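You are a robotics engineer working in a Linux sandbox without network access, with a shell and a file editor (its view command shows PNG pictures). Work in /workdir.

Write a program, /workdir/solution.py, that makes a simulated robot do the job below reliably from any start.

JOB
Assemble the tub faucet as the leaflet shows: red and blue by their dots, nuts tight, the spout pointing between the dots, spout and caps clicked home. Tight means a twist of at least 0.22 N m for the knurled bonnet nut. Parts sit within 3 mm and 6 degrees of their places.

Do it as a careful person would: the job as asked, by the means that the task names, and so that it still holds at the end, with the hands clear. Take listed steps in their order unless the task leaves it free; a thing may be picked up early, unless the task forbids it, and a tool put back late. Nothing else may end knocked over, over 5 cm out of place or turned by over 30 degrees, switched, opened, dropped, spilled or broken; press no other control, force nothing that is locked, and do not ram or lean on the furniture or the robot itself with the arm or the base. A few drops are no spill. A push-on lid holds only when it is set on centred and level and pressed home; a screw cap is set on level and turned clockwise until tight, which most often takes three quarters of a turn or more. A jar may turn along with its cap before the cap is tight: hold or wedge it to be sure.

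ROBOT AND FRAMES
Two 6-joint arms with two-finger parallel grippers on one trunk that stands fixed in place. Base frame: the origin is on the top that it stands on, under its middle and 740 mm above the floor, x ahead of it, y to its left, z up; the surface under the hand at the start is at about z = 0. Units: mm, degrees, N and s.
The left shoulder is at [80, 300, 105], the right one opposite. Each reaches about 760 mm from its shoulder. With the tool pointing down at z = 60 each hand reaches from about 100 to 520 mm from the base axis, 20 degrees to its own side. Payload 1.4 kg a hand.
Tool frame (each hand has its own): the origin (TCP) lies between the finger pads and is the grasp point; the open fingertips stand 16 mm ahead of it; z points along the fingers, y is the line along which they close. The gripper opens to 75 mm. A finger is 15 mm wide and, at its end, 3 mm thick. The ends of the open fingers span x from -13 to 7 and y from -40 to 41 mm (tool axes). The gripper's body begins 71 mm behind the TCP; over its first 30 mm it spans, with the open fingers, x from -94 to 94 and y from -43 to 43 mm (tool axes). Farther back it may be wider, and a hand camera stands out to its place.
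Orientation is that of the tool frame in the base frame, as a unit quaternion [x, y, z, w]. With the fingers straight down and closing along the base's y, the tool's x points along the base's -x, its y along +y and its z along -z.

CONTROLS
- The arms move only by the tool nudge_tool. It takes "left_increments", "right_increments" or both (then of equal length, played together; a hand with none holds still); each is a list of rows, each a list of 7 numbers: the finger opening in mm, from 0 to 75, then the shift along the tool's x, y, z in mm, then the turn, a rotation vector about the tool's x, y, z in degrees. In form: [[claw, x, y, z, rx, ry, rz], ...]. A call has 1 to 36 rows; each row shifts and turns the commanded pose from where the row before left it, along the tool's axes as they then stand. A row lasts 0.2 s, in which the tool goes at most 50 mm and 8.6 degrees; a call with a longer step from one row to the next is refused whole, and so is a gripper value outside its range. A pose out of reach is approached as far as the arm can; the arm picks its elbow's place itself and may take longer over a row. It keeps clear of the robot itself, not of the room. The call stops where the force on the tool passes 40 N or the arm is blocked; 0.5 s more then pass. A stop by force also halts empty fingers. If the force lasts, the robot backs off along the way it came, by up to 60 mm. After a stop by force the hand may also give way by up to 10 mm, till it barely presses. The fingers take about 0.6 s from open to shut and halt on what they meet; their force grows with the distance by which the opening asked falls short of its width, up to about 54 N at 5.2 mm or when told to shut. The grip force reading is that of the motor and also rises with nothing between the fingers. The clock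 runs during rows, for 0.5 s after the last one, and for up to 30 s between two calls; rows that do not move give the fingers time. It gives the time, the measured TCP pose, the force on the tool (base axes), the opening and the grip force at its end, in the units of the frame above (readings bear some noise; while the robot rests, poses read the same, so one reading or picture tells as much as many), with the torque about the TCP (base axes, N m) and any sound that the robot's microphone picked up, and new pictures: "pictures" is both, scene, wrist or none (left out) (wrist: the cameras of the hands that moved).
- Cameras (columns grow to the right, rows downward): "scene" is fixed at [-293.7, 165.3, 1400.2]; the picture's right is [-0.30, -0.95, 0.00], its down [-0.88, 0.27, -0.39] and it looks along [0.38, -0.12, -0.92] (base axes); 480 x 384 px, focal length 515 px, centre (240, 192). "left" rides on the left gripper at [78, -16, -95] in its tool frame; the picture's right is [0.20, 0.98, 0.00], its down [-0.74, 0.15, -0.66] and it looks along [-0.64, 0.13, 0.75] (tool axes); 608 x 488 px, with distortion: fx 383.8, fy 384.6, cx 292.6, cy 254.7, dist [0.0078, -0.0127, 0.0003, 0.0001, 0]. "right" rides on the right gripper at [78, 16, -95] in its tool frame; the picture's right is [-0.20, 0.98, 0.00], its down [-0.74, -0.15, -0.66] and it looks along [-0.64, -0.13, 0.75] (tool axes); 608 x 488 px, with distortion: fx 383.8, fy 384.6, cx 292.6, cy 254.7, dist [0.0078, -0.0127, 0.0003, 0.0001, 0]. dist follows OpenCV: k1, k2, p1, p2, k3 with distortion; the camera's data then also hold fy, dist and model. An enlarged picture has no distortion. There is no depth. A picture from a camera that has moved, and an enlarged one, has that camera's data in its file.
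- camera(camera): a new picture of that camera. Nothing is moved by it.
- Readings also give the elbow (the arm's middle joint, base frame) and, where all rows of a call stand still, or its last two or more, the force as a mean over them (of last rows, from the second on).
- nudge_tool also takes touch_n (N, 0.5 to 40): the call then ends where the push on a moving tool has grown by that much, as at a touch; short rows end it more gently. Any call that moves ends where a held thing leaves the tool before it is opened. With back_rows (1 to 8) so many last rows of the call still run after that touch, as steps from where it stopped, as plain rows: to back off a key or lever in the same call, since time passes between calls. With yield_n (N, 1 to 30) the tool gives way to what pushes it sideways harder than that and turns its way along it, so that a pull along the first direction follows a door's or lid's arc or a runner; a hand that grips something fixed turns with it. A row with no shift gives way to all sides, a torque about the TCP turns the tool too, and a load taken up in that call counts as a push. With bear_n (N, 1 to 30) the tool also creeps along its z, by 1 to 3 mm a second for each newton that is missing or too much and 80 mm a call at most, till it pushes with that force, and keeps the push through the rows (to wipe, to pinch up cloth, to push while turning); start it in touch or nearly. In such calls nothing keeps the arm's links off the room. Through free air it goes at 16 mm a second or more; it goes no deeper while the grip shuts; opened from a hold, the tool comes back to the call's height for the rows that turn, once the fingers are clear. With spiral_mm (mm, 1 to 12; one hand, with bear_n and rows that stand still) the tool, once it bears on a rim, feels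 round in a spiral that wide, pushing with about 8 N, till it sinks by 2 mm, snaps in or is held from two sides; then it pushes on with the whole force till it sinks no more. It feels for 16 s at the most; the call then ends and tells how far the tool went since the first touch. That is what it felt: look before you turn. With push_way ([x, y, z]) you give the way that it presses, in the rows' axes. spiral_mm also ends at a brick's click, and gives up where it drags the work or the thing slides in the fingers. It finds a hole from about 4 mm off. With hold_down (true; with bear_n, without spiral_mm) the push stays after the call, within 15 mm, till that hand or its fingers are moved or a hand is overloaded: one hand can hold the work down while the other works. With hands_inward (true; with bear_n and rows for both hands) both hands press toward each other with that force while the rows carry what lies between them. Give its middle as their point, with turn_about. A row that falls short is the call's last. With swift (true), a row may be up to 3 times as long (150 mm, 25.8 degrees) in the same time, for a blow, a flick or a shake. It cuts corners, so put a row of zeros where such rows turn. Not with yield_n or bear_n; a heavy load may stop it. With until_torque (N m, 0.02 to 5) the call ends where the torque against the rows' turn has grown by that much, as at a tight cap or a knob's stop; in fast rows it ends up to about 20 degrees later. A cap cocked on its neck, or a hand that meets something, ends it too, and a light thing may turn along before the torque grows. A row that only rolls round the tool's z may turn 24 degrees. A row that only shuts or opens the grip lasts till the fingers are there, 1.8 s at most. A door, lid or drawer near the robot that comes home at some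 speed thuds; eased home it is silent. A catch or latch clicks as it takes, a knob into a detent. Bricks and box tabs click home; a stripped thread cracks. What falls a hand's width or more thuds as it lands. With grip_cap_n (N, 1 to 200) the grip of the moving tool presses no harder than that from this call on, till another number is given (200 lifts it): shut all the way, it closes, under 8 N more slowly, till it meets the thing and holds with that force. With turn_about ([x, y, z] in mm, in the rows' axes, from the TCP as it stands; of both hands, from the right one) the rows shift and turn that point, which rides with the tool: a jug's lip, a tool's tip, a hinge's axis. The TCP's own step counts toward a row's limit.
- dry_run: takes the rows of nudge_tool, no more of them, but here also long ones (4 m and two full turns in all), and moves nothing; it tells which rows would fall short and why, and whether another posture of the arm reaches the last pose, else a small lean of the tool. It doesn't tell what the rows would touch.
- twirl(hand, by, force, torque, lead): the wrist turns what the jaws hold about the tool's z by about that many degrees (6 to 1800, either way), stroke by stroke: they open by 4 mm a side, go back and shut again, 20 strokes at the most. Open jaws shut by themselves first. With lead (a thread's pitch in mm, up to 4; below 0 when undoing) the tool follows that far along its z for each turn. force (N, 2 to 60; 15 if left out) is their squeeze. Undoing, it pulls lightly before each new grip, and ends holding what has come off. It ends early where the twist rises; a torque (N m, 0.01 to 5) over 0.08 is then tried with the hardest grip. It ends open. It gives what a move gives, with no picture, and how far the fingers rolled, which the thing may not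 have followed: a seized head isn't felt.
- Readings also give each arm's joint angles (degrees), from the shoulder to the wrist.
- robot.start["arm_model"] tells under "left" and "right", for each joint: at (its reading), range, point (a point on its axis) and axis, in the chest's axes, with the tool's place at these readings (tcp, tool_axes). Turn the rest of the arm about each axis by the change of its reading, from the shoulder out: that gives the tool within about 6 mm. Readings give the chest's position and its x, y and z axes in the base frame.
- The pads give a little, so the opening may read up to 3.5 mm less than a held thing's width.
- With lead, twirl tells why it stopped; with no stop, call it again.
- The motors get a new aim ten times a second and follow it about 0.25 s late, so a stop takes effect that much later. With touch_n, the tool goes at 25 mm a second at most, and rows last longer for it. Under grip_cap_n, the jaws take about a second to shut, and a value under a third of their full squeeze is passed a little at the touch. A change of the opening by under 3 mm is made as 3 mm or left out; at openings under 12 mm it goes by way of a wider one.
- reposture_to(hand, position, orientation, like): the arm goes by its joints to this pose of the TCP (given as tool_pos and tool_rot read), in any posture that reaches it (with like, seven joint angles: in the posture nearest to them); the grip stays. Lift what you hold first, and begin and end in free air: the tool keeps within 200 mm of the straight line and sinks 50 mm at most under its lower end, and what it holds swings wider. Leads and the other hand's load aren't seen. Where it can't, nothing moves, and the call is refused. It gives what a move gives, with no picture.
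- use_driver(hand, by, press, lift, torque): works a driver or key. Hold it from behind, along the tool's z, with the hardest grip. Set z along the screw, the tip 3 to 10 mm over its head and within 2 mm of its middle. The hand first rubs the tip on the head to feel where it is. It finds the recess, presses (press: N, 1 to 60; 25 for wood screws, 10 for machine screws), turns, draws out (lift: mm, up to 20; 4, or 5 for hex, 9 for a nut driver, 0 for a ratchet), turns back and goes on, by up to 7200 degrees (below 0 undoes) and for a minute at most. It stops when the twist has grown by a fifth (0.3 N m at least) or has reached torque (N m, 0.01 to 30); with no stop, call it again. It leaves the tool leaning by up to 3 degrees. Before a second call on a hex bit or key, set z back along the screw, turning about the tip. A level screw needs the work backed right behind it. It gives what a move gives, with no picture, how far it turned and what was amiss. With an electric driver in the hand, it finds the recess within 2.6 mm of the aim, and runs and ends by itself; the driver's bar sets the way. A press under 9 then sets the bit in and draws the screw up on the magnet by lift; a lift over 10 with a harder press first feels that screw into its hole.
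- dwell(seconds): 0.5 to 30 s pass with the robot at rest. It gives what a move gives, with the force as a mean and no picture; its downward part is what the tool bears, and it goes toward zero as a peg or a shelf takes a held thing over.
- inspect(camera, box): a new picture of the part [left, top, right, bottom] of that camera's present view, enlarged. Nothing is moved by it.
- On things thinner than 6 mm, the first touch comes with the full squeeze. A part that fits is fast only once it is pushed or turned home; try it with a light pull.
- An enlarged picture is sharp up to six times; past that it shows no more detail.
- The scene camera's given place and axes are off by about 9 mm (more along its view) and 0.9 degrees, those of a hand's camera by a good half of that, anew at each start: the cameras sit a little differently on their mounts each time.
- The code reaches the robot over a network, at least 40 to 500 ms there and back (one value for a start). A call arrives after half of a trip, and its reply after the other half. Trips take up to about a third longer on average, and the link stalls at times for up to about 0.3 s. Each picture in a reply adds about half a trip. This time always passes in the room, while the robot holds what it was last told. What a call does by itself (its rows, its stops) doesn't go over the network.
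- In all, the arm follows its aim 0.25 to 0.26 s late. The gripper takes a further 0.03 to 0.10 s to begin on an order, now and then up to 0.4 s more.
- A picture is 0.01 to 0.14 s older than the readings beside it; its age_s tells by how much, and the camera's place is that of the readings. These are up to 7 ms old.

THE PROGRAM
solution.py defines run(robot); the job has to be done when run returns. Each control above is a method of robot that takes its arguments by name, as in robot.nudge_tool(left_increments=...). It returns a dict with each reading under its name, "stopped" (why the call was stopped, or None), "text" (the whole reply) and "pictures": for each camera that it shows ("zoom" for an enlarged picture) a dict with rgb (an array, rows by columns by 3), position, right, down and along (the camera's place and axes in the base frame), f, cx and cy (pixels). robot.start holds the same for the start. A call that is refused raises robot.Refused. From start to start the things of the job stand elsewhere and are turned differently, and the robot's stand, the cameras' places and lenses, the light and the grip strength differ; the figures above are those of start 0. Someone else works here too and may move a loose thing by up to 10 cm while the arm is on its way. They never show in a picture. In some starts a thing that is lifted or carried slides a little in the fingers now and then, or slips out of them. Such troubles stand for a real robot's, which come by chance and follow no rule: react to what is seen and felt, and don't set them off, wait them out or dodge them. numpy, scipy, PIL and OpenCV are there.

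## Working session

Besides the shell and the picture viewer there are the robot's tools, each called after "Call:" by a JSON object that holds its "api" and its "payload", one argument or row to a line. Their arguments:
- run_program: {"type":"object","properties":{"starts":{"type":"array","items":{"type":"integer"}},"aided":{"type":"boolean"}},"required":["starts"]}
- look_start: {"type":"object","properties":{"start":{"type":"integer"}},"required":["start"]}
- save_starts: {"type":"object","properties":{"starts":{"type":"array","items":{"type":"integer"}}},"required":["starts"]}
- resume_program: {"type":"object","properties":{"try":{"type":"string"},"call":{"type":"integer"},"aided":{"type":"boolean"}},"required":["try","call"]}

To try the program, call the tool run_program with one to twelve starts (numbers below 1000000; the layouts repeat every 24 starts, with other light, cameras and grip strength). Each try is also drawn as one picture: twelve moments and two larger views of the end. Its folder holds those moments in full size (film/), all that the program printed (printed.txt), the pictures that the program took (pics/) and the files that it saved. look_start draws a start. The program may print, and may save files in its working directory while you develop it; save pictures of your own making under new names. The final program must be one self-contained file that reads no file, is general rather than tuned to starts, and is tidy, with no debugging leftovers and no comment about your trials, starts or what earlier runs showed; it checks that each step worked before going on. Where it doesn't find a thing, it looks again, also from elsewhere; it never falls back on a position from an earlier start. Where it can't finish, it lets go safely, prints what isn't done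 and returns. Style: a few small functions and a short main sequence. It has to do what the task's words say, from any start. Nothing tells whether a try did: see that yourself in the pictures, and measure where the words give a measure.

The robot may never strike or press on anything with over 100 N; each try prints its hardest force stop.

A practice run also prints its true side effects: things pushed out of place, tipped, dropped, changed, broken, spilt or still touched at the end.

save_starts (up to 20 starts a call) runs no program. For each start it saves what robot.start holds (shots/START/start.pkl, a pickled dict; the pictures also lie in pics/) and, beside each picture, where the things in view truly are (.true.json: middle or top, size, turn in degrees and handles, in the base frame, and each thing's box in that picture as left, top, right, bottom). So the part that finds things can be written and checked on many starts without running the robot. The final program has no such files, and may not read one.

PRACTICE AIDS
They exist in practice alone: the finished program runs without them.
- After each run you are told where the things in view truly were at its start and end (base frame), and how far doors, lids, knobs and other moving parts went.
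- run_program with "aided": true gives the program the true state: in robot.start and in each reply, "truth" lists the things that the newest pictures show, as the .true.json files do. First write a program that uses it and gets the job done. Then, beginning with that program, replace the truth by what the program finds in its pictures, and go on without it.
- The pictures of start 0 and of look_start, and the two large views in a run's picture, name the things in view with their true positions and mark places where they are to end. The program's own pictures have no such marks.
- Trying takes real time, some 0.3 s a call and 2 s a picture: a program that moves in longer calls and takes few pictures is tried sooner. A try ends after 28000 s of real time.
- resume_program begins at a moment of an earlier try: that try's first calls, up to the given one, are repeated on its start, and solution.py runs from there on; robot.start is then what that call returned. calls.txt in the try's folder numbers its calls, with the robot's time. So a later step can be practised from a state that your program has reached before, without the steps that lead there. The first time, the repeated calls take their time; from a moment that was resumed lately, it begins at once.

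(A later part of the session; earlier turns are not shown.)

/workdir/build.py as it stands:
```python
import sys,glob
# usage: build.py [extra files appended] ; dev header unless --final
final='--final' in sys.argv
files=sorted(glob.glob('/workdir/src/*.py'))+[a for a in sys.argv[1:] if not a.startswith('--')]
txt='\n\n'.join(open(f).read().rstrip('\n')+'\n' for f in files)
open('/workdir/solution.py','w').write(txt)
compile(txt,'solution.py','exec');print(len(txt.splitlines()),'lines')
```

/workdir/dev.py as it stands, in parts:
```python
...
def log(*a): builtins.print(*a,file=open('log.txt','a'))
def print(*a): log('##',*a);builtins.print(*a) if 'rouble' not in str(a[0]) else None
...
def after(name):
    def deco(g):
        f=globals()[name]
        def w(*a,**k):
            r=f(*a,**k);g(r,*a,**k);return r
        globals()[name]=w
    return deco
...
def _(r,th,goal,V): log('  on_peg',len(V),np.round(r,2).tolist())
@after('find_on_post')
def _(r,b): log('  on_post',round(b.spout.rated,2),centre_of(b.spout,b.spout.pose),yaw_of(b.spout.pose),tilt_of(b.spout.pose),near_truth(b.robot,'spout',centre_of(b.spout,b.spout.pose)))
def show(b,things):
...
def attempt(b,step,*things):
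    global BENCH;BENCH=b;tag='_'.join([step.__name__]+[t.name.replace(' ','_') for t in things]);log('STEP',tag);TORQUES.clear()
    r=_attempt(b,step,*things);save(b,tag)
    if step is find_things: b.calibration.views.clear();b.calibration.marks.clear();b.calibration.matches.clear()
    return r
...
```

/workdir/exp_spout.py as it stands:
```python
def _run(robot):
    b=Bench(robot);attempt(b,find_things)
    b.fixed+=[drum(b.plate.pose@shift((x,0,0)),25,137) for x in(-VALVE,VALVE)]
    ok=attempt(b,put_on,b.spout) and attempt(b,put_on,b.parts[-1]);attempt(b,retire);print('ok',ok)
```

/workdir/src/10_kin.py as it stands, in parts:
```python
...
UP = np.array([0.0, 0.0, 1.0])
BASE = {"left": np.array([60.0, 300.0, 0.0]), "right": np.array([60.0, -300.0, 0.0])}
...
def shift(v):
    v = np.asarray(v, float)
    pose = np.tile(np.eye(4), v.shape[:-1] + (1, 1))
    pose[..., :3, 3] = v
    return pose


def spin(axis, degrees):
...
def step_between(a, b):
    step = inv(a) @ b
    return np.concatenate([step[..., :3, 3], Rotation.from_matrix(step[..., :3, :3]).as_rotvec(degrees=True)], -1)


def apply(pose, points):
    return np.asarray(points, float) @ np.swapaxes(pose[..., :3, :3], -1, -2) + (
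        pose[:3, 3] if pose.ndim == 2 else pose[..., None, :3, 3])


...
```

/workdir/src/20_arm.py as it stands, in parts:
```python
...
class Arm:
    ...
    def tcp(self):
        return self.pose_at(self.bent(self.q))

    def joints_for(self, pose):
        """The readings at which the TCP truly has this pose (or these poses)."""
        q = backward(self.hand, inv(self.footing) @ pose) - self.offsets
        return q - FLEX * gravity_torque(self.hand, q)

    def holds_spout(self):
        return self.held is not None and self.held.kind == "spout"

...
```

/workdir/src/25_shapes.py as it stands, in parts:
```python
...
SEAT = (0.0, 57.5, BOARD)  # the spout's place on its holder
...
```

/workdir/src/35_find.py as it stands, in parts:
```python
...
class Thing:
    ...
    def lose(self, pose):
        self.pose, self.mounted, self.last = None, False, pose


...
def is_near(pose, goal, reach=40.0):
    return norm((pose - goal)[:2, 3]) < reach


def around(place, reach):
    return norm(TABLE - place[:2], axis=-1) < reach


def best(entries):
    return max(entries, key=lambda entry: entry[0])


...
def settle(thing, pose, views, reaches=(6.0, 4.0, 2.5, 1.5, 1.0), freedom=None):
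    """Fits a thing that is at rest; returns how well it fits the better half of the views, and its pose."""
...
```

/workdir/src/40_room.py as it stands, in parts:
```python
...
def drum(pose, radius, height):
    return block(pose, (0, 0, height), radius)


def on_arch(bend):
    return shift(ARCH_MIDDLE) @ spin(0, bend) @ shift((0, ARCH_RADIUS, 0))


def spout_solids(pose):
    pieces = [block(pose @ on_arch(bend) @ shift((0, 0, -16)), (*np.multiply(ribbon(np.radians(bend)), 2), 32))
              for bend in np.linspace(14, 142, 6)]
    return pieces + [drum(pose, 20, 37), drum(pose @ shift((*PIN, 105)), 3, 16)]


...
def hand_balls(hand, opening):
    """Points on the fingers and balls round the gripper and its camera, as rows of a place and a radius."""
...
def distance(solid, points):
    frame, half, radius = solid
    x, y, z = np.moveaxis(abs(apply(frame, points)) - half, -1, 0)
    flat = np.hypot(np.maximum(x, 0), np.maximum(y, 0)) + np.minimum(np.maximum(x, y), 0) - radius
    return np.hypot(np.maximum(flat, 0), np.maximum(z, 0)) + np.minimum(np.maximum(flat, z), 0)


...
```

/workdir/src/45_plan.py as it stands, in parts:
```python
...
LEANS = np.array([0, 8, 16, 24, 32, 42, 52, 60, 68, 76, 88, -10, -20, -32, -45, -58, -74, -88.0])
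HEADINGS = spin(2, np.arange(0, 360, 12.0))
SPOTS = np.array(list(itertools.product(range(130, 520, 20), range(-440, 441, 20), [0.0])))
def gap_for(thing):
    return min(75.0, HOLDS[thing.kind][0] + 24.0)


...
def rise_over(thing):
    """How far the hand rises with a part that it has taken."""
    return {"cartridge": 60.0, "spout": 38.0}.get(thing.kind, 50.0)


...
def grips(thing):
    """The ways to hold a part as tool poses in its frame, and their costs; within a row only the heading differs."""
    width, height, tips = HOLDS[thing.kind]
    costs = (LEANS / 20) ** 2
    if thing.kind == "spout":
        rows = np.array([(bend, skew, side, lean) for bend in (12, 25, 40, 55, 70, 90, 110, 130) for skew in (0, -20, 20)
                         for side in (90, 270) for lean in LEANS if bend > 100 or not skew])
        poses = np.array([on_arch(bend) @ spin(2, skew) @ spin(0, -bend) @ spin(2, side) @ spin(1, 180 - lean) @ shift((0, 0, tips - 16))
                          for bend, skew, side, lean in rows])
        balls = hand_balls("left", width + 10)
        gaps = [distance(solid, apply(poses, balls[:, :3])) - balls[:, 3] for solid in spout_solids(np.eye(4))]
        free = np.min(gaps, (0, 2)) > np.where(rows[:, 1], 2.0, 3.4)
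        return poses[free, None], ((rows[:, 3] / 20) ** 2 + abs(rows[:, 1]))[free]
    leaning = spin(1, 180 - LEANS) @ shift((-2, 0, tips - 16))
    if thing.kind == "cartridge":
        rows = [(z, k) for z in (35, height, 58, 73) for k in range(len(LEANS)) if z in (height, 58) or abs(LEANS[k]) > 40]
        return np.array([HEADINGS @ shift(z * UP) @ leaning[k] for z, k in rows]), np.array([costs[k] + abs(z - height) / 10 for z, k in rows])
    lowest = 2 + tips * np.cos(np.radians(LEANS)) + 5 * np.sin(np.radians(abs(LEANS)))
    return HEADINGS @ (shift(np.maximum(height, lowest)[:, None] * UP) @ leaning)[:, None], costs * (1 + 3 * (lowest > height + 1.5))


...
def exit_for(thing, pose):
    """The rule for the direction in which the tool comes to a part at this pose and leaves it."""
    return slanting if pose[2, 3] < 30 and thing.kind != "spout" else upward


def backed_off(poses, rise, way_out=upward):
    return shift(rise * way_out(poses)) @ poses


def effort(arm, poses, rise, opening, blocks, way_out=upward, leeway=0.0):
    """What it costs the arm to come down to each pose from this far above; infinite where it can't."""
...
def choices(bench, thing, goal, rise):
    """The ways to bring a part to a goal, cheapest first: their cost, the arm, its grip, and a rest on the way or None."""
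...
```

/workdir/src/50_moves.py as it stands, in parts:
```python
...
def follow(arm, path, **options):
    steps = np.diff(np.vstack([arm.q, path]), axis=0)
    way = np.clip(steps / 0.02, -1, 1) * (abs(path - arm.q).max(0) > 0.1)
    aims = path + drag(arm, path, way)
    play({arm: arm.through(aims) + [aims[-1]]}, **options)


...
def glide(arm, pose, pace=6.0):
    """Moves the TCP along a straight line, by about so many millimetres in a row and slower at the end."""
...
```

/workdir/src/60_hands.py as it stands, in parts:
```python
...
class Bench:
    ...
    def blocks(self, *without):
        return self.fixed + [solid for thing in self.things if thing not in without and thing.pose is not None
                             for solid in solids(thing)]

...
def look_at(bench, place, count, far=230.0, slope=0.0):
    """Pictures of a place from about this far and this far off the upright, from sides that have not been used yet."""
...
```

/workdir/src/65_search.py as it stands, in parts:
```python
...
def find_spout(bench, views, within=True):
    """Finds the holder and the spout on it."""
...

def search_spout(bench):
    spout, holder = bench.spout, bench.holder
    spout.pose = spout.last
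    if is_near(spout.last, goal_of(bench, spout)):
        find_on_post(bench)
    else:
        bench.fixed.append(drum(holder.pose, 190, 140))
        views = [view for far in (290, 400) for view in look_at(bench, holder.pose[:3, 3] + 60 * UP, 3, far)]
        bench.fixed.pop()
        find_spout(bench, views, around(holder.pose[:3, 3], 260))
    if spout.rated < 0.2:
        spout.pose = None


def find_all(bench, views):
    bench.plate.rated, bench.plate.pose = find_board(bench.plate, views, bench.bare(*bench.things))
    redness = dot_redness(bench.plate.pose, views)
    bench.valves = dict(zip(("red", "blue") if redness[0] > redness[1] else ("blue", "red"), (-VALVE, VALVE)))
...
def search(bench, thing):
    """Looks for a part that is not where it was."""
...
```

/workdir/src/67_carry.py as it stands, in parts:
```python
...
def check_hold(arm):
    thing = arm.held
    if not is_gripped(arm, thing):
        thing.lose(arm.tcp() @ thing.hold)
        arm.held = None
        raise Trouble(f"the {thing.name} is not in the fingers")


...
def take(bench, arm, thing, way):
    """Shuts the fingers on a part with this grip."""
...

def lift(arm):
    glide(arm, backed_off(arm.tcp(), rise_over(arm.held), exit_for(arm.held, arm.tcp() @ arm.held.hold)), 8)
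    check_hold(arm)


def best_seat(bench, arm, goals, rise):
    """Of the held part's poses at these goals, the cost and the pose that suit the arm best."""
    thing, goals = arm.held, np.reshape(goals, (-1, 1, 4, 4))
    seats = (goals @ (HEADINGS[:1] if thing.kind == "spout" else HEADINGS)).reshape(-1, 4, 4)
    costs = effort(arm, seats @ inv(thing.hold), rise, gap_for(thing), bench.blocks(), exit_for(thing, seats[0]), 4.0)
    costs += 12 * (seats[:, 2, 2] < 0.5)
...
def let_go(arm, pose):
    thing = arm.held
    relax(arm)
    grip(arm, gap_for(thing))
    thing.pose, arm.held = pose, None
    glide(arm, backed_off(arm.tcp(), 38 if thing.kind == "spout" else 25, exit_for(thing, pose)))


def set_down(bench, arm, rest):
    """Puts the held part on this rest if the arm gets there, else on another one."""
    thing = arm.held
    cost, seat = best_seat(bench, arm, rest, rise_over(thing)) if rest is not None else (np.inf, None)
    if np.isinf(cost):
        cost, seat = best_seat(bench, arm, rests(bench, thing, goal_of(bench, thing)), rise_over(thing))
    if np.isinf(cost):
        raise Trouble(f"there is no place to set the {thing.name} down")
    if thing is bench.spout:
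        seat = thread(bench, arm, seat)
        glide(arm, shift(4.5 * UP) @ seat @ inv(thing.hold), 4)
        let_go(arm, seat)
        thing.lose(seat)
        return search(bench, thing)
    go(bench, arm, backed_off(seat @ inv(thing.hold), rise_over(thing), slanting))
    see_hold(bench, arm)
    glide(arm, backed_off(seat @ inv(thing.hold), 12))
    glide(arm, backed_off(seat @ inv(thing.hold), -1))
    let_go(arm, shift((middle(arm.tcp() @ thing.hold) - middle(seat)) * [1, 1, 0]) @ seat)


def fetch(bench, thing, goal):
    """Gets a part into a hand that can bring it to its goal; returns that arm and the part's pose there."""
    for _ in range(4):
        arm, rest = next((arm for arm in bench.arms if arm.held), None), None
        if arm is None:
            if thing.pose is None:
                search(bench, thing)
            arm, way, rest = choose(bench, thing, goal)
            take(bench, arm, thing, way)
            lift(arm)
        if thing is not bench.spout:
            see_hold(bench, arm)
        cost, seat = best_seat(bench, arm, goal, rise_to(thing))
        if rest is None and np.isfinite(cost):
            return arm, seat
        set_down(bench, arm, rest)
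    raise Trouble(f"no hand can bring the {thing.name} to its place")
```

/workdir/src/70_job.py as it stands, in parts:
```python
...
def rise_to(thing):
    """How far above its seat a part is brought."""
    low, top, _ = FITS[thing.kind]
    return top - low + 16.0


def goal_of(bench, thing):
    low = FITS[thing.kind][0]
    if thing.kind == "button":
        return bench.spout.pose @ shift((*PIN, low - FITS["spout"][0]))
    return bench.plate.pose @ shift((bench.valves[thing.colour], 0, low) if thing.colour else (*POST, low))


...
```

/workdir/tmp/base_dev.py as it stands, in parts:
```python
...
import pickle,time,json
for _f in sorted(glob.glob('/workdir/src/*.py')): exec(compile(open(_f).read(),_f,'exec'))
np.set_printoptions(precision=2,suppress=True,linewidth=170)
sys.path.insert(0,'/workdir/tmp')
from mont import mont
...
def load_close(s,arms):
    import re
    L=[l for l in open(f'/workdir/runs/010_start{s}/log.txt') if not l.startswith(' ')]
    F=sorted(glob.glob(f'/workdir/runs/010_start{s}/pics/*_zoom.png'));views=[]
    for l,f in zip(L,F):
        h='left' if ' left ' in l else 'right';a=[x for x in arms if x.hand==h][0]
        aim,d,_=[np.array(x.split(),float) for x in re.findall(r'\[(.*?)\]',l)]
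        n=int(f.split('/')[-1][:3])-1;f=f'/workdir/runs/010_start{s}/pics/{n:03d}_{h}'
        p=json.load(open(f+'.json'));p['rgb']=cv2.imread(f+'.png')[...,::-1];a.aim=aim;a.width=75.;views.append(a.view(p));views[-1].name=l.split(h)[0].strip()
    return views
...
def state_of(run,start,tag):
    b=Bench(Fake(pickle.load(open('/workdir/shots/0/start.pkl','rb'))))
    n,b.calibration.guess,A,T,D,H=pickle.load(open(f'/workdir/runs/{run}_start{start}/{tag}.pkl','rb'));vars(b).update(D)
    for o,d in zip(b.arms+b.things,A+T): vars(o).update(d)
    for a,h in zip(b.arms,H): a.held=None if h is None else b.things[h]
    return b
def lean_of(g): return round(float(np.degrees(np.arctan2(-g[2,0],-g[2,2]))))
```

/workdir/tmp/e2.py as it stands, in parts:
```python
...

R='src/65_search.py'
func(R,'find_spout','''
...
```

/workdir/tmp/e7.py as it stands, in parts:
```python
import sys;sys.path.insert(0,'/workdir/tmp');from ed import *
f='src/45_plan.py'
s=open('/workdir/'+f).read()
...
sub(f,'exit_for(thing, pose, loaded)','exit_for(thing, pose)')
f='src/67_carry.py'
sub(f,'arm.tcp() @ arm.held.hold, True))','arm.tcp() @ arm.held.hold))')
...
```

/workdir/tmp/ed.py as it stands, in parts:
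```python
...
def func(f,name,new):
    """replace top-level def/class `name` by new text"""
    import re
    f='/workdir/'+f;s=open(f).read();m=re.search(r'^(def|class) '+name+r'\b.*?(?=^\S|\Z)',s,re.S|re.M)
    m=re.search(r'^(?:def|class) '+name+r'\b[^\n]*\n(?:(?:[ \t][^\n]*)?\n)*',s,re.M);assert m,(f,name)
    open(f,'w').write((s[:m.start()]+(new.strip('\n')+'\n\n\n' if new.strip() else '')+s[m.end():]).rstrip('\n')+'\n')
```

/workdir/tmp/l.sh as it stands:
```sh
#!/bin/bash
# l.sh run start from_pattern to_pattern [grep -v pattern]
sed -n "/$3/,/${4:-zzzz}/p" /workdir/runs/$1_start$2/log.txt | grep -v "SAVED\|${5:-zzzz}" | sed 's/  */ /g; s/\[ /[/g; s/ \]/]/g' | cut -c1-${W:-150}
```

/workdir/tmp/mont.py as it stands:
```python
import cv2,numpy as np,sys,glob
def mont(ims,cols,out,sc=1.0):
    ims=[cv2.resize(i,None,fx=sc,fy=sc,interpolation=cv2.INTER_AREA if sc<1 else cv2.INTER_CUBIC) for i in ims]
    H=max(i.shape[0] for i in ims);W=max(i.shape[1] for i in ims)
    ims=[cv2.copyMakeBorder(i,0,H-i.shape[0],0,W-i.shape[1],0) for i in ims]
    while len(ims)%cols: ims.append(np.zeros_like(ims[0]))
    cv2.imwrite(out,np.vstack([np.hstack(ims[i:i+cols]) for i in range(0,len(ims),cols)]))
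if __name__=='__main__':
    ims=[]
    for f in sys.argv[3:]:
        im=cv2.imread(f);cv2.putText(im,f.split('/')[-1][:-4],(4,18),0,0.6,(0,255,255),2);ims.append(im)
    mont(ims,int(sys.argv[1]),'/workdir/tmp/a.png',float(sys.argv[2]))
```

```bash
cd /workdir; for s in 8 32 56 47; do echo "== $s"; W=200 tmp/l.sh 028 $s "STEP put_on_spout" "STEP retire" "looked" | head -24; done
```

```text
== 8
STEP put_on_spout
 plan spout left lean -34.0 at [682.8 437.5 19.1] relay (array([284.6, 334.1]), 180.0)
 [58] settle 0.47 moved [-0.2 0.3 0.1] 0.1 err [0.7 -0.1 -0.8] yaw -140.1 -140.0
 lifted [646.6 482.1 107.4] -140.2 0.5 w 39.4 ([641.0, 484.0, 99.0], [25.0, 172.0], 10, -141.0) ([632.0, 489.0, 44.0], [0.0, 87.0], 0, -141.0)
 ! 64 nudge_tool ['stopped in row 11 (left hand): the held thing left the tool; the commanded pose is now the measured one']
## trouble: a move was stopped (stopped in row 11 (left hand): the held thing left the tool; the commanded pose is now the measured one)
## trouble: the spout is not to be found
## trouble: the spout is not to be found
## trouble: the spout is not to be found
## trouble: the spout is not to be found
## trouble: the spout is not to be found
## trouble: the spout is not to be found
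STEP retire
== 32
STEP put_on_spout
 plan spout left lean -34.0 at [683.2 436.8 19.4] relay (array([284.8, 334.1]), 180.0)
 [58] settle 0.51 moved [-1.8 1.7 -0.6] 0.1 err [-0.4 0.7 -1.2] yaw -140.3 -140.0
 lifted [644.8 482.5 108.8] -140.3 1.0 w 39.5 ([643.0, 484.0, 106.0], [37.0, 175.0], 7, -141.0) ([637.0, 486.0, 44.0], [0.0, 87.0], 0, -142.0)
 ! 69 nudge_tool ['stopped in row 7 (left hand): the held thing left the tool; the commanded pose is now the measured one']
## trouble: a move was stopped (stopped in row 7 (left hand): the held thing left the tool; the commanded pose is now the measured one)
## trouble: the spout is not to be found
## trouble: the spout is not to be found
## trouble: the spout is not to be found
## trouble: the spout is not to be found
## trouble: the spout is not to be found
## trouble: the spout is not to be found
STEP retire
== 56
STEP put_on_spout
 plan spout left lean -34.0 at [682.8 438. 19.5] relay (array([284.6, 334.4]), 180.0)
 [62] settle 0.42 moved [0.1 -0.3 0.7] 0.0 err [1.1 -0.1 0.2] yaw -140.3 -140.0
 lifted [647. 482.2 111.6] -140.4 0.3 w 39.6 ([641.0, 484.0, 103.0], [30.0, 176.0], 10, -140.0) ([633.0, 489.0, 44.0], [0.0, 87.0], 0, -142.0)
 [84] inhand 0.11 [248.4 381.2 160.3] tilt 0.6 tcp in part 91.8 w 14.4 err [58.4 -3.8 23.3] true tilt 110 yaw -142.4 -51.0
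 sight [284.6 334.4 56.6] moved [0. 0.] aside [-0.9 1.8] rated [0.0, 0.0, 0.0, 0.0, 0.0]
 [103] inhand 0.11 [251. 383.3 135.9] tilt 1.4 tcp in part 91.8 w 14.4 err [58. -4.7 21.9] true tilt 112 yaw -145.0 -52.0
 [103] enter True depth 8.3 [283.9 334.8 77.] miss [-0.7 0.4 20.4] F [-0.8, -0.5, -2.0] 0.03 w 14.4
 left spout [249.2 379.7 116.6] -142.0 truth ([162.0, 438.0, 20.0], [0.0, 40.0], 90, 56.0)
 on_post 0.08 [345.2 330.3 114.4] 85.6 3.9 ([162.0, 438.0, 20.0], [0.0, 40.0], 90, 56.0)
## trouble: the spout is not to be found
 on_post 0.09 [229.6 306.2 113.6] -62.4 4.5 ([162.0, 438.0, 20.0], [0.0, 40.0], 90, 56.0)
## trouble: the spout is not to be found
 ! 141 nudge_tool ['right hand out of reach, approached as far as the arm can: row 16 (row 16: the arm would meet the other arm; short by 8.0 mm and 3.0 degrees)']
## a look is left out: a move fell short
 on_post 0.12 [258.4 279. 113.4] -25.4 4.3 ([162.0, 438.0, 20.0], [0.0, 40.0], 90, 56.0)
## trouble: the spout is not to be found
 ! 154 nudge_tool ['right hand out of reach, approached as far as the arm can: row 7 (row 7: the arm would meet the other arm; short by 5.0 mm and 3.0 degrees)']
## a look is left out: a move fell short
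 on_post 0.09 [243.4 288.2 113.3] -41.7 4.5 ([162.0, 438.0, 20.0], [0.0, 40.0], 90, 56.0)
## trouble: the spout is not to be found
 on_post 0.11 [312.1 280.1 113.5] 27.0 4.7 ([162.0, 438.0, 20.0], [0.0, 40.0], 90, 56.0)
## trouble: the spout is not to be found
 on_post 0.1 [311.6 280. 114.2] 24.9 4.2 ([162.0, 438.0, 20.0], [0.0, 40.0], 90, 56.0)
== 47
STEP put_on_spout
 plan spout left lean 76.0 at [781.7 339.1 20.1] relay (array([454.5, 182.5]), -12.0)
 [58] settle 0.30 moved [1.6 -0.2 -0.9] -0.0 err [2.3 0.2 -0.8] yaw -131.6 -132.0
 lifted [738.9 376.3 109.] -131.6 1.2 w 39.6 ([735.0, 379.0, 104.0], [36.0, 172.0], 6, -132.0) ([731.0, 383.0, 44.0], [0.0, 87.0], 0, -132.0)
 [80] inhand 0.44 [419.2 234.5 154.5] tilt 6.3 tcp in part 89.8 w 39.6 err [1.2 0.5 -0.5] true tilt 7 yaw -147.0 -147.0
 [92] inhand 0.46 [421.8 231.8 158.9] tilt 1.3 tcp in part 89.3 w 39.6 err [1.8 -1.2 0.9] true tilt 2 yaw -146.5 -147.0
 sight [454.6 182.5 57.4] moved [0.1 0.] aside [-2. 2.2] rated [0.24, 0.17, 0.15, 0.16, 0.14]
 [108] inhand 0.36 [423.9 230. 136.4] tilt 3.6 tcp in part 89.7 w 39.6 err [-0.1 -0. 2.4] true tilt 1 yaw -145.1 -147.0
 [108] enter True depth 11.1 [453. 182.3 74.9] miss [-1.6 -0.2 17.5] F [0.0, -2.6, -2.3] 0.09 w 39.6
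 left spout [423.3 230.8 117.4] -147.0 truth ([423.0, 233.0, 117.0], [53.0, 181.0], 3, -147.0)
 on_post 0.2 [421.1 233.9 115.2] -147.3 4.2 ([423.0, 233.0, 117.0], [53.0, 181.0], 3, -147.0)
## trouble: the spout is not to be found
 on_post 0.23 [421.6 233.8 114.7] -147.7 4.3 ([423.0, 233.0, 117.0], [53.0, 181.0], 3, -147.0)
 found spo .23/2 
 plan spout left lean 16.0 at [454.5 181.5 59.2] relay None
 [139] settle 0.61 moved [3.7 -2.4 -0.2] -0.5 err [2.7 -1.3 -2.5] yaw -148.2 -147.0
 ! 142 nudge_tool ['heard: snap']
 lifted [426.7 232.3 121.3] -149.1 1.6 w 33.5 ([425.0, 231.0, 120.0], [58.0, 182.0], 2, -148.0) ([722.0, 383.0, 44.0], [0.0, 87.0], 0, -134.0)
 ! 145 nudge_tool ['stopped in row 23 (left hand): the held thing left the tool; the commanded pose is now the measured one']
## trouble: a move was stopped (stopped in row 23 (left hand): the held thing left the tool; the commanded pose is now the measured one)
 on_post 0.12 [422.3 234.5 114.] -148.6 4.4 ([436.0, 207.0, 118.0], [57.0, 178.0], 0, -154.0)
## trouble: the spout is not to be found
 on_post 0.23 [433.4 210.4 115.2] -154.3 3.9 ([436.0, 207.0, 118.0], [57.0, 178.0], 0, -154.0)
 found spo .23/4 
```

```bash
cd /workdir && W=200 tmp/l.sh 028 47 "STEP put_on_spout" "STEP retire" "looked" | tail -n +25 | head -30; for s in 0 4 23 10 12 14; do echo "== $s"; W=170 tmp/l.sh 027 $s "STEP put_on_spout" "STEP put_on_button" "looked\|bear" ; done
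```

```text
 plan spout left lean 16.0 at [460.7 155.4 59.2] relay None
 [183] settle 0.43 moved [3.8 -5.3 -0.8] -0.2 err [1.4 -1.8 -3.6] yaw -154.5 -154.0
 lifted [438.9 205.2 119.8] -155.5 1.1 w 33.3 ([438.0, 206.0, 121.0], [58.0, 184.0], 2, -154.0) ([722.0, 383.0, 44.0], [0.0, 87.0], 0, -134.0)
 ! 194 nudge_tool ['heard: pop']
 [203] inhand 0.39 [424.2 203.7 162.4] tilt 1.3 tcp in part 55.5 w 33.1 err [0.2 -0.3 -1.6] true tilt 2 yaw -139.2 -141.0
 sight [460.3 156.5 58.5] moved [0.7 0.6] aside [1.2 5.2] rated [0.43, 0.43, 0.21, 0.4, 0.29]
 [216] inhand 0.41 [425.5 200.5 144.] tilt 1.3 tcp in part 54.5 w 33.1 err [0.5 0.5 0.] true tilt 1 yaw -140.4 -142.0
 [216] enter True depth 4.1 [460.7 156.2 83.2] miss [0.4 -0.3 24.7] F [0.1, -0.3, -1.9] -0.03 w 33.1
 [224] bear 6 [461.8 156.8 59.4] miss [1.5 0.3 -0.4] F [2.9, -0.3, 3.3] 0.04 w 33.1
 [225] bear 6 [461.1 156.9 59.] miss [0.8 0.4 1.1] F [1.6, -0.2, 6.4] -0.02 w 33.1
 [226] bear 10 [461.5 156.6 58.2] miss [1.2 0.1 0.7] F [0.9, 0.9, 9.6] 0.05 w 33.1
 [227] bear 15 [460.6 156.5 56.7] miss [0.3 0. 0.1] F [1.4, -0.1, 13.6] 0.0 w 33.1
 ! 228 nudge_tool ['heard: snap']
 [228] bear 15 [461.3 157. 55.9] miss [1. 0.5 0.7] F [1.1, -0.1, 14.3] -0.01 w 33.1
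 left spout [423.3 200.5 117.7] -140.9 truth ([425.0, 202.0, 118.0], [57.0, 178.0], 0, -142.0)
STEP put_on_button
 plan button left lean 16.0 at [306.9 433.5 1.4] relay None
 [235] settle 0.21 moved [-1.4 1.3 -1.2] 0.0 err [-1.5 -0.2 -0.3] yaw 0.0 29.0
 [245] inhand 0.66 [294.5 433.2 58.5] tilt 0.1 tcp in part 22.4 w 15.9 err [1.5 1.2 -1.5] true tilt 0
 [248] inhand 0.75 [417.9 212.1 202.4] tilt 0.3 tcp in part 23.1 w 15.9 err [1.9 1.1 -2.6] true tilt 0
 sight [416.4 212.1 169.7] moved [0.8 2.1] aside [2.4 2.1] rated [0.3, 0.07, 0.16, 0.34, 0.13]
 [256] bear 7 [417.2 212.6 175.2] miss [0.8 0.6 1.3] F [2.1, -1.7, 8.0] -0.01 w 15.9
 [256] enter False depth 2.0 [417.2 212.6 175.2] miss [0.8 0.6 5.5] F [2.1, -1.7, 8.0] -0.01 w 15.9
 [258] inhand 0.70 [416.3 212.3 195.6] tilt 0.3 tcp in part 23.3 w 15.9 err [3.3 0.3 -2.4] true tilt 1
 [269] bear 7 [414.9 211. 175.4] miss [0.9 -1.1 1.6] F [1.9, -0.3, 8.0] 0.0 w 15.9
 [269] enter False depth 1.8 [414.9 211. 175.4] miss [0.9 -1.1 5.7] F [1.9, -0.3, 8.0] 0.0 w 15.9
 [271] inhand 0.70 [414.7 211.5 195.] tilt 0.3 tcp in part 23.3 w 15.9 err [2.7 0.5 -2.] true tilt 0
 [276] enter True depth 4.0 [418.7 212.3 174.1] miss [-0.3 0.3 4.4] F [-0.7, -0.1, 0.8] 0.02 w 15.9
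 [277] bear 6 [419.7 211.7 168.1] miss [0.7 -0.3 -4.5] F [2.9, 0.2, 6.5] -0.03 w 15.9
 [278] bear 6 [420. 212.1 167.9] miss [1.1 0.1 1.3] F [3.5, 0.2, 7.4] -0.03 w 15.9
== 0
STEP put_on_spout
 plan spout left lean 8.0 at [466.9 443.7 19.4] relay (array([256.7, 13.8]), -60.0)
 [674] settle 0.49 moved [1.1 1.3 -0.5] 0.0 err [0.9 -0. -1.1] yaw -96.0 -96.0
 [694] inhand 0.43 [209.8 -16.9 161.5] tilt 1.8 tcp in part 55.4 w 33.1 err [0.8 1.1 0.5] true tilt 2 yaw -57.4 -57.0
 sight [256.6 13.7 57.4] moved [-0.1 -0.1] aside [3.4 -0.1] rated [0.3, 0.21, 0.24, 0.29, 0.24]
 [711] inhand 0.42 [211.3 -19.9 141.7] tilt 2.1 tcp in part 55.7 w 32.9 err [1.3 0.1 0.7] true tilt 2 yaw -54.8 -55.0
 [711] enter True depth 5.9 [256.1 13.4 80.1] miss [-0.5 -0.3 22.7] F [-1.1, 0.6, -3.4] -0.01 w 32.9
 left spout [207.5 -16.3 117.4] -58.6 truth ([204.0, -17.0, 116.0], [50.0, 181.0], 4, -59.0)
 on_post 0.44 [204.1 -17.8 114.1] -58.4 4.2 ([204.0, -17.0, 116.0], [50.0, 181.0], 4, -59.0)
 found spo .44/1 
 plan spout right lean 16.0 at [256.5 14.8 58.4] relay None
 [730] settle 0.63 moved [1.1 -0.4 0.7] 0.2 err [1.4 -1.4 -1.2] yaw -58.2 -59.0
 [747] inhand 0.40 [259.4 -43.5 160.5] tilt 2.6 tcp in part 58.1 w 33.4 err [3.4 -1.5 -2.5] true tilt 1 yaw 1.4 1.0
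 sight [257.7 13.1 55.9] moved [0.9 -0.7] aside [-0.6 -1.9] rated [0.28, 0.23, 0.21, 0.18, 0.18]
 [767] inhand 0.41 [260.7 -42.1 143.1] tilt 0.7 tcp in part 55.4 w 33.2 err [1.7 -0.1 2.1] true tilt 0 yaw 5.2 4.0
 [767] enter False depth 1.4 [254.7 15.2 83.1] miss [-3. 2.1 27.2] F [-0.9, -2.4, -0.9] -0.05 w 33.2
 [781] inhand 0.41 [260.5 -43.9 151.8] tilt 0.6 tcp in part 53.9 w 33.2 err [1.5 0.1 0.8] true tilt 0 yaw 6.6 4.0
 [792] enter False depth -2.9 [256.3 9.8 86.7] miss [-1. -0.8 30.8] F [1.5, -0.2, 9.2] 0.0 w 33.2
 [805] inhand 0.41 [257.4 -48.9 153.2] tilt 0.3 tcp in part 53.6 w 33.2 err [2.4 0.1 1.2] true tilt 1 yaw 1.7 -1.0
 [816] enter False depth -2.9 [258.9 16.7 87.] miss [0.9 1.1 31.1] F [2.8, 2.6, 4.8] -0.02 w 33.2
 [828] inhand 0.41 [257.9 -43.3 153.7] tilt 0.8 tcp in part 52.7 w 33.2 err [0.9 -0.3 1.7] true tilt 1 yaw 1.1 -1.0
 [835] enter False depth -3.8 [261.6 13.8 88.] miss [1.5 1.1 32.1] F [2.7, 2.8, 5.0] -0.04 w 33.2
 [845] inhand 0.39 [264.4 -45.4 151.5] tilt 0.9 tcp in part 54.7 w 33.2 err [2.4 -1.4 0.5] true tilt 0 yaw 0.8 -1.0
 [863] inhand 0.39 [257.8 -43.2 130.] tilt 1.9 tcp in part 55.2 w 33.2 err [2.8 -0.2 1.] true tilt 1 yaw 1.3 0.0
 [863] enter True depth 15.6 [254.9 13. 68.8] miss [-0.2 -0.5 12.9] F [1.6, 3.5, -1.1] -0.01 w 33.2
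 ! 870 nudge_tool ['heard: snap']
 left spout [258.1 -43.7 116.8] 1.4 truth ([256.0, -43.0, 118.0], [57.0, 178.0], 0, 0.0)
STEP put_on_button
== 4
STEP put_on_spout
 plan spout left lean 16.0 at [408.1 435.2 20.7] relay (array([343.3, 10.7]), 60.0)
 [665] settle 0.64 moved [-0.2 -1.2 -0.8] 0.1 err [0.9 -0.5 -0.2] yaw -70.1 -70.0
 [682] inhand 0.41 [372.9 61.9 155.1] tilt 2.0 tcp in part 56.3 w 33.5 err [1.9 0.9 -0.9] true tilt 0 yaw 152.2 153.0
 sight [344.7 10.5 55.9] moved [1.5 -0.1] aside [4.6 -0.8] rated [0.36, 0.36, 0.29, 0.17, 0.21]
 [699] inhand 0.40 [372.2 62.4 137.8] tilt 1.5 tcp in part 55.0 w 33.5 err [1.2 2.4 -0.2] true tilt 3 yaw 150.8 152.0
 [699] enter True depth 5.3 [343.1 11. 79.4] miss [-1.6 0.4 23.5] F [0.3, 0.2, -1.9] 0.05 w 33.5
 left spout [371.5 61.5 115.9] 152.3 truth ([370.0, 64.0, 116.0], [51.0, 181.0], 4, 151.0)
 on_post 0.44 [371.5 64.1 115.8] 151.7 3.7 ([370.0, 64.0, 116.0], [51.0, 181.0], 4, 151.0)
 found spo .44/2 
 plan spout right lean 24.0 at [343.1 9.9 59.6] relay None
 [720] settle 0.52 moved [-0.4 -0.5 0.4] 0.2 err [1. -0.3 0.3] yaw 151.9 151.0
 [741] inhand 0.38 [397. 13.8 163.1] tilt 1.1 tcp in part 53.3 w 36.7 err [0. 0.8 2.1] true tilt 1 yaw 93.0 92.0
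 sight [343.4 10. 56.5] moved [0.1 -0.7] aside [-2.6 -0.4] rated [0.25, 0.14, 0.19, 0.19, 0.2]
 [760] inhand 0.40 [401.2 14.2 134.] tilt 1.6 tcp in part 53.2 w 36.7 err [-1.8 1.2 3.] true tilt 3 yaw 93.0 91.0
 [760] enter True depth 9.7 [342.2 11.7 75.5] miss [-1.2 1.7 19.] F [-0.8, -0.4, -2.1] 0.0 w 36.7
 ! 772 nudge_tool ['heard: snap']
 left spout [400.7 13. 117.] 92.3 truth ([400.0, 12.0, 118.0], [57.0, 178.0], 0, 91.0)
STEP put_on_button
== 23
STEP put_on_spout
 plan spout left lean 76.0 at [780.7 339.7 19.9] relay (array([454.5, 182.7]), -12.0)
 [687] settle 0.41 moved [3.6 -1.4 -1.8] 0.1 err [3.2 -0.6 -2.] yaw -131.6 -132.0
## trouble: the fingers do not get round the spout
 plan spout left lean 76.0 at [784.3 338.3 18.] relay (array([454.5, 182.7]), -12.0)
 [700] settle 0.40 moved [-2.3 1.7 -0.7] 0.4 err [0.7 0.8 -2.7] yaw -131.1 -132.0
 [721] inhand 0.41 [418.2 232.6 155.4] tilt 3.7 tcp in part 90.9 w 39.8 err [-0.8 -0.4 0.4] true tilt 5 yaw -145.6 -147.0
 sight [453.2 182.3 57.6] moved [-1.4 -0.5] aside [-7.7 3.6] rated [0.2, 0.12, 0.17, 0.13, 0.15]
 [745] inhand 0.42 [424.2 231.6 138.3] tilt 2.8 tcp in part 89.6 w 39.8 err [-0.8 0.6 1.3] true tilt 2 yaw -146.8 -148.0
 [745] enter True depth 9.3 [452.8 183.5 76.8] miss [-0.4 1.3 19.2] F [0.7, -2.9, -2.0] 0.03 w 39.8
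 left spout [421.8 230.4 117.6] -146.9 truth ([422.0, 233.0, 117.0], [53.0, 180.0], 3, -148.0)
 on_post 0.23 [421.7 234.2 115.2] -148.0 4.1 ([422.0, 233.0, 117.0], [53.0, 180.0], 3, -148.0)
 found spo .23/1 
 plan spout left lean 16.0 at [455. 182.5 59.4] relay None
 [763] settle 0.64 moved [1.5 -2.9 0.1] -0.1 err [1.3 -1.6 -1.7] yaw -148.0 -148.0
 [778] inhand 0.40 [410.1 224.5 161.1] tilt 2.0 tcp in part 55.5 w 33.3 err [0.1 1.5 -0.9] true tilt 2 yaw -134.3 -134.0
 sight [452.9 183. 56.7] moved [-1.6 0.2] aside [-5.4 2.] rated [0.26, 0.19, 0.3, 0.27, 0.18]
 [792] inhand 0.36 [413.2 224.9 126.8] tilt 3.2 tcp in part 56.8 w 33.3 err [0.2 1.9 -1.2] true tilt 1 yaw -135.2 -135.0
 [792] enter True depth 19.6 [450.5 182.9 65.6] miss [-2.4 -0.1 8.8] F [4.0, -2.0, -1.3] -0.04 w 33.3
 ! 798 nudge_tool ['heard: snap']
 left spout [413.8 223.3 116.8] -134.9 truth ([412.0, 223.0, 118.0], [57.0, 178.0], 0, -135.0)
STEP put_on_button
== 10
STEP put_on_spout
 plan spout left lean 8.0 at [402.6 495.1 20.] relay None
 [687] settle 0.62 moved [0.2 -0.7 0.] 0.1 err [0.3 -0.5 0.1] yaw -92.0 -92.0
 [710] inhand 0.44 [330. 181.2 162.] tilt 0.3 tcp in part 55.5 w 33.2 err [2. -0.8 0.] true tilt 2 yaw 154.4 155.0
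 sight [306.6 130.8 56.1] moved [0.2 -0.1] aside [-1.2 -1.9] rated [0.38, 0.26, 0.24, 0.26, 0.27]
 [732] inhand 0.40 [330.7 183.1 130.4] tilt 2.2 tcp in part 55.4 w 33.2 err [1.7 -1.9 0.4] true tilt 1 yaw 155.4 156.0
 [732] enter True depth 14.4 [304.7 131.9 70.2] miss [-1.9 1.1 14.2] F [3.0, -1.8, -1.5] -0.02 w 33.2
 ! 743 nudge_tool ['heard: snap']
 left spout [330.5 183.1 116.8] 155.2 truth ([329.0, 184.0, 118.0], [57.0, 178.0], 0, 155.0)
STEP put_on_button
== 12
STEP put_on_spout
 plan spout left lean 16.0 at [433.1 560.5 19.3] relay None
 [710] settle 0.72 moved [0.2 -1.2 1.3] 0.0 err [1.3 -0.2 0.6] yaw -97.6 -98.0
 [727] inhand 0.42 [275. 222.9 161.8] tilt 0.6 tcp in part 56.2 w 33.6 err [1. 2.9 -2.2] true tilt 0 yaw -92.9 -92.0
 sight [333.3 218.5 56.6] moved [-0.1 0.9] aside [-0.5 2.2] rated [0.33, 0.25, 0.27, 0.3, 0.21]
 [750] inhand 0.40 [276. 221.1 130.9] tilt 1.2 tcp in part 55.6 w 33.6 err [0. 2.1 -1.1] true tilt 2 yaw -92.0 -92.0
 [750] enter True depth 15.2 [332.4 218.4 69.9] miss [-0.9 -0.1 13.3] F [3.3, -0.3, -1.8] -0.04 w 33.6
 ! 762 nudge_tool ['heard: snap']
 left spout [276.1 220.7 117.1] -93.1 truth ([275.0, 220.0, 118.0], [57.0, 178.0], 0, -93.0)
STEP put_on_button
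== 14
STEP put_on_spout
 plan spout left lean -20.0 at [292.4 383.5 19.7] relay None
 [654] settle 0.49 moved [-1.6 -0.7 -0.] 0.3 err [-1.8 0. -0.4] yaw -113.8 -114.0
 [674] inhand 0.42 [239.3 61.2 157.6] tilt 2.7 tcp in part 55.5 w 33.3 err [0.3 -0.8 0.6] true tilt 3 yaw -4.3 -5.0
 sight [240.4 115.2 56.9] moved [1.1 -0.5] aside [3.7 5.6] rated [0.43, 0.41, 0.16, 0.19, 0.38]
 [698] inhand 0.37 [236.2 55.6 134.4] tilt 2.7 tcp in part 56.2 w 33.3 err [1.2 -0.4 1.4] true tilt 3 yaw -5.7 -7.0
 [698] enter True depth 9.2 [240.3 115. 76.4] miss [-0.1 -0.2 19.5] F [-1.1, -0.3, -1.7] 0.06 w 33.3
 ! 710 nudge_tool ['heard: snap']
 left spout [235.5 58.3 117.2] -3.7 truth ([235.0, 57.0, 118.0], [57.0, 178.0], 0, -5.0)
STEP put_on_button
```

```bash
cd /workdir && for f in runs/02[2-7]_start*/log.txt; do awk -v f=$f '/^STEP/{s=$2} /## trouble.*(left the tool|not in the fingers)/{printf "%s:%s ", f, s}' $f | sed 's#runs/##g; s#/log.txt##g; s/put_on_//g'; done; echo; ls -d runs/02[2-7]_start* | wc -l
python3 - <<'E'
import sys;sys.path.insert(0,'/workdir/tmp');from ed import *
f='src/45_plan.py'
s=open('/workdir/'+f).read()
a=s.index('    if thing.kind == "spout":\n        rows');b=s.index('    leaning = spin')
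s=s[:a]+'''    if thing.kind == "spout":
        places = np.array([shift(on_arch(bend)[:3, 3]) @ spin(2, side) for bend in BENDS for side in (90, 270)])
        poses = (places[:, None] @ spin(1, 180 - LEANS) @ shift((0, 0, tips - 16))).reshape(-1, 4, 4)
        balls = hand_balls("left", width + 8)
        gaps = [distance(solid, apply(poses, balls[:, :3])) - balls[:, 3] for solid in spout_solids(np.eye(4))]
        free = np.min(gaps, (0, 2)) > 2.5
        return poses[free, None], (np.maximum(np.repeat(BENDS, 2) - 100, 0)[:, None] ** 2 / 30 + costs).ravel()[free]
'''+s[b:]
s=s.replace('HEADINGS = ','BENDS = np.array([12, 25, 40, 55, 70, 90, 105, 118, 130])\nHEADINGS = ',1)
open('/workdir/'+f,'w').write(s)
E
cat > tmp/d7.py <<'E'
exec(open('/workdir/tmp/base_dev.py').read())
for st in (8,23):
  b=state_of('027',st,'put_on_flange');sp=b.spout;P0=sp.pose;a=b.arms[0];goal=goal_of(b,sp)
  to=apply(inv(P0),BASE['left']);turn=np.degrees(np.arctan2(to[0],-to[1]));print(st,'turn',turn)
  poses,costs=grips(sp)
  arc=P0@spin(2,np.linspace(0,turn,9));b0=b.blocks(sp)
  e=np.maximum.accumulate(effort(a,arc[:,None]@poses[:,0],38,gap_for(sp),b0),0)
  for k in range(0,9,2):
    sp.pose=arc[k]@spin(0,4*(k>1));C=choices(b,sp,goal,rise_to(sp));j=e[k].argmin()
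    print(' ',round(turn*k/8),'swing',round(e[k,j],1),lean_of(poses[j,0]),round(poses[j,0,1,3]),'then',[(round(c),lean_of(g),round(g[1,3]),None if r is None else round(step_between(goal,r)[5])) for c,_,g,r in C[:3]])
E
python3 tmp/d7.py
```

```text
022_start11:red_cover 022_start11:red_knob 022_start9:blue_nut 024_start0:red_cover 024_start0:spout 024_start0:spout 024_start0:spout 024_start0:spout 024_start11:flange 024_start23:spout 024_start23:spout 024_start23:spout 024_start23:spout 024_start23:spout 024_start9:blue_cover 026_start0:blue_nut 026_start0:spout 026_start22:blue_cartridge 026_start22:blue_cartridge 026_start6:blue_nut 027_start0:red_nut 027_start10:red_nut 
35
8 turn 62.436677200610156
  0 swing 2.6 88 -74 then []
  16 swing 2.6 88 -74 then [(23, 60, -49, -156), (30, 68, -50, -156), (53, 60, -73, -144)]
  31 swing 2.6 88 -74 then [(18, 42, -72, -144), (20, 52, -49, -156), (20, 42, -90, -144)]
  47 swing inf 0 -1 then [(16, 32, -89, -108), (17, 42, -48, -108), (17, 42, -32, -144)]
  62 swing inf 0 -1 then [(16, 32, -89, -108), (17, 42, -48, -108), (17, 42, -32, -144)]
23 turn 44.79252929895525
  0 swing 0.0 88 -74 then [(28, 76, -92, -12), (31, 88, -74, -12), (32, 88, -92, -12)]
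  11 swing 0.0 88 -92 then [(18, 60, -91, 0), (19, 68, -50, 60), (20, 68, -73, 60)]
  22 swing 0.0 88 -92 then [(15, 52, -91, 24), (17, 60, -49, 48), (17, 60, -73, 48)]
  34 swing 0.4 88 -74 then [(14, 52, -73, 24), (15, 52, -91, 24), (17, 60, -49, 48)]
  45 swing inf 0 -1 then [(15, 52, -73, 24), (17, 60, -49, 48), (17, 60, -73, 48)]
```

```bash
cd /workdir && cat > tmp/e8.py <<'E'
import sys;sys.path.insert(0,'/workdir/tmp');from ed import *
f='src/65_search.py'
func(f,'find_on_post','')
func(f,'search_spout','''
def search_spout(bench):
    """Looks for the spout on the post or on its holder; it may have swung round there, and then tips forward a little."""
    spout, holder, seat, found = bench.spout, bench.holder, goal_of(bench, bench.spout), []
    spout.pose = spout.last
    if is_near(spout.last, seat):
        views = look_at(bench, apply(spout.last, (0, -40, 60)), 4, 270, 35)
    else:
        bench.fixed.append(drum(holder.pose, 190, 140))
        views = [view for far in (290, 400) for view in look_at(bench, holder.pose[:3, 3] + 60 * UP, 3, far)]
        bench.fixed.pop()
        find_spout(bench, views, around(holder.pose[:3, 3], 260))
        seat, found = holder.pose @ shift(SEAT), [(spout.rated + 0.06, spout.pose)]
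    guesses = seat @ spin(2, np.arange(0, 360, 4.0)) @ shift(1.5 * UP) @ spin(0, 4)
    spout.rated, pose = best(found + [settle(spout, guess, views, (4, 2.5, 1.5, 1), (1.5, 1.5, 1, 2, 2, 3)) for guess in guesses])
    spout.pose = pose if spout.rated > 0.17 else None
''')
f='src/67_carry.py'
func(f,'lift','''
def lift(arm):
    """Lifts a part that has just been taken; the spout is first set upright, or it would jam on its peg."""
    thing, pose = arm.held, arm.tcp() @ arm.held.hold
    if arm.holds_spout():
        pose = shift(pose[:3, 3]) @ spin(2, np.degrees(np.arctan2(pose[1, 0], pose[0, 0])))
        glide(arm, shift(3 * UP) @ pose @ inv(thing.hold))
    glide(arm, backed_off(pose @ inv(thing.hold), rise_over(thing), exit_for(thing, pose)), 8)
    check_hold(arm)
''')
sub(f,'def fetch(','''def swing(bench, spout):
    """Swings the spout round on its holder's peg, as far toward an arm as that arm can take it."""
    ways, found = grips(spout)[0][:, 0], []
    for arm in bench.arms:
        x, y, _ = apply(inv(spout.pose), BASE[arm.hand])
        turns = spin(2, np.linspace(0, np.clip(np.degrees(np.arctan2(x, -y)), -40, 40), 16))
        costs = effort(arm, spout.pose @ turns[:, None] @ ways, rise_over(spout), gap_for(spout), bench.blocks(spout))
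        gains = np.arange(len(turns))[:, None] - np.maximum.accumulate(costs)
        last, way = np.unravel_index(gains.argmax(), gains.shape)
        found.append((gains.max(), arm, ways[way], turns[:last + 1]))
    gain, arm, way, turns = best(found)
    if gain > 0:
        take(bench, arm, spout, way)
        arc = arm.tcp() @ spout.hold @ turns
        follow(arm, arm.joints_for(shift(UP) @ arc @ inv(spout.hold)))
        let_go(arm, arc[-1])
        spout.lose(arc[-1])
        search(bench, spout)


def is_far_out(bench, thing, goal):
    """True for a spout on its holder that no hand gets a good hold of."""
    if thing is not bench.spout or is_near(thing.pose, goal):
        return False
    return min([np.inf] + [option[0] for option in choices(bench, thing, goal, rise_to(thing))]) > 35


def fetch(''')
sub(f,'''                search(bench, thing)
            arm, way''','''                search(bench, thing)
            if is_far_out(bench, thing, goal):
                swing(bench, thing)
            arm, way''')
s=open('/workdir/dev.py').read()
s=s.replace("@after('find_on_post')\ndef _(r,b): log('  on_post',","@after('search_spout')\ndef _(r,b): log('  spout NONE',b.spout.rated) if b.spout.pose is None else log('  on_post',")
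open('/workdir/dev.py','w').write(s)
sub('exp_spout.py','ok=attempt(b,put_on,b.spout)','ok=attempt(b,put_on,b.parts[-3]) and attempt(b,put_on,b.spout)')
E
python3 tmp/e8.py; python3 tmp/pl.py 0 1 2 3 4 5 6 7 9 10 11 12 13 14 15 16 17 18 19 20 21 22 23 | sed 's/ car.* spo/ spo/; s/ but.*//' | tr '\n' ' '; python3 build.py dev.py exp_spout.py && python3 -c "import solution"
```

```text
0: spo l8(9)[y-2]>-108>r16(2)[y-2] 1: spo l8(9)[y-2]>108>r16(1)[y1] 2: spo l8(0)[y-2]  5 3: spo l16(1)[y-2] 4: spo l16(10)[y-2]>108>r24(2)[y1] 5: spo l8(0)[y-2] 6: spo l16(13)[y-2]>-108>l8(5)[y-0] 7: spo l16(1)[y-2] 9: spo l8(0)[y-2] 10: spo l8(1)[y-2] 11: spo l16(2)[y-2] 12: spo l16(1)[y-2]  3 13: spo l24(2)[y-8] 14: spo l-20(7)[y1]  3 15: spo l16(2)[y-2] 16: spo l8(0)[y-2] 17: spo l16(1)[y-2] 18: spo l42(6)[y-19] 19: spo l16(1)[y-2] 20: spo r52(11)[y-33] 21: spo l8(10)[y-2]>-108>l8(3)[y-0] 22: spo l8(0)[y-2] 23: spo l88(31)[y-74]>-12>l16(1)[y-2] 2051 lines
```

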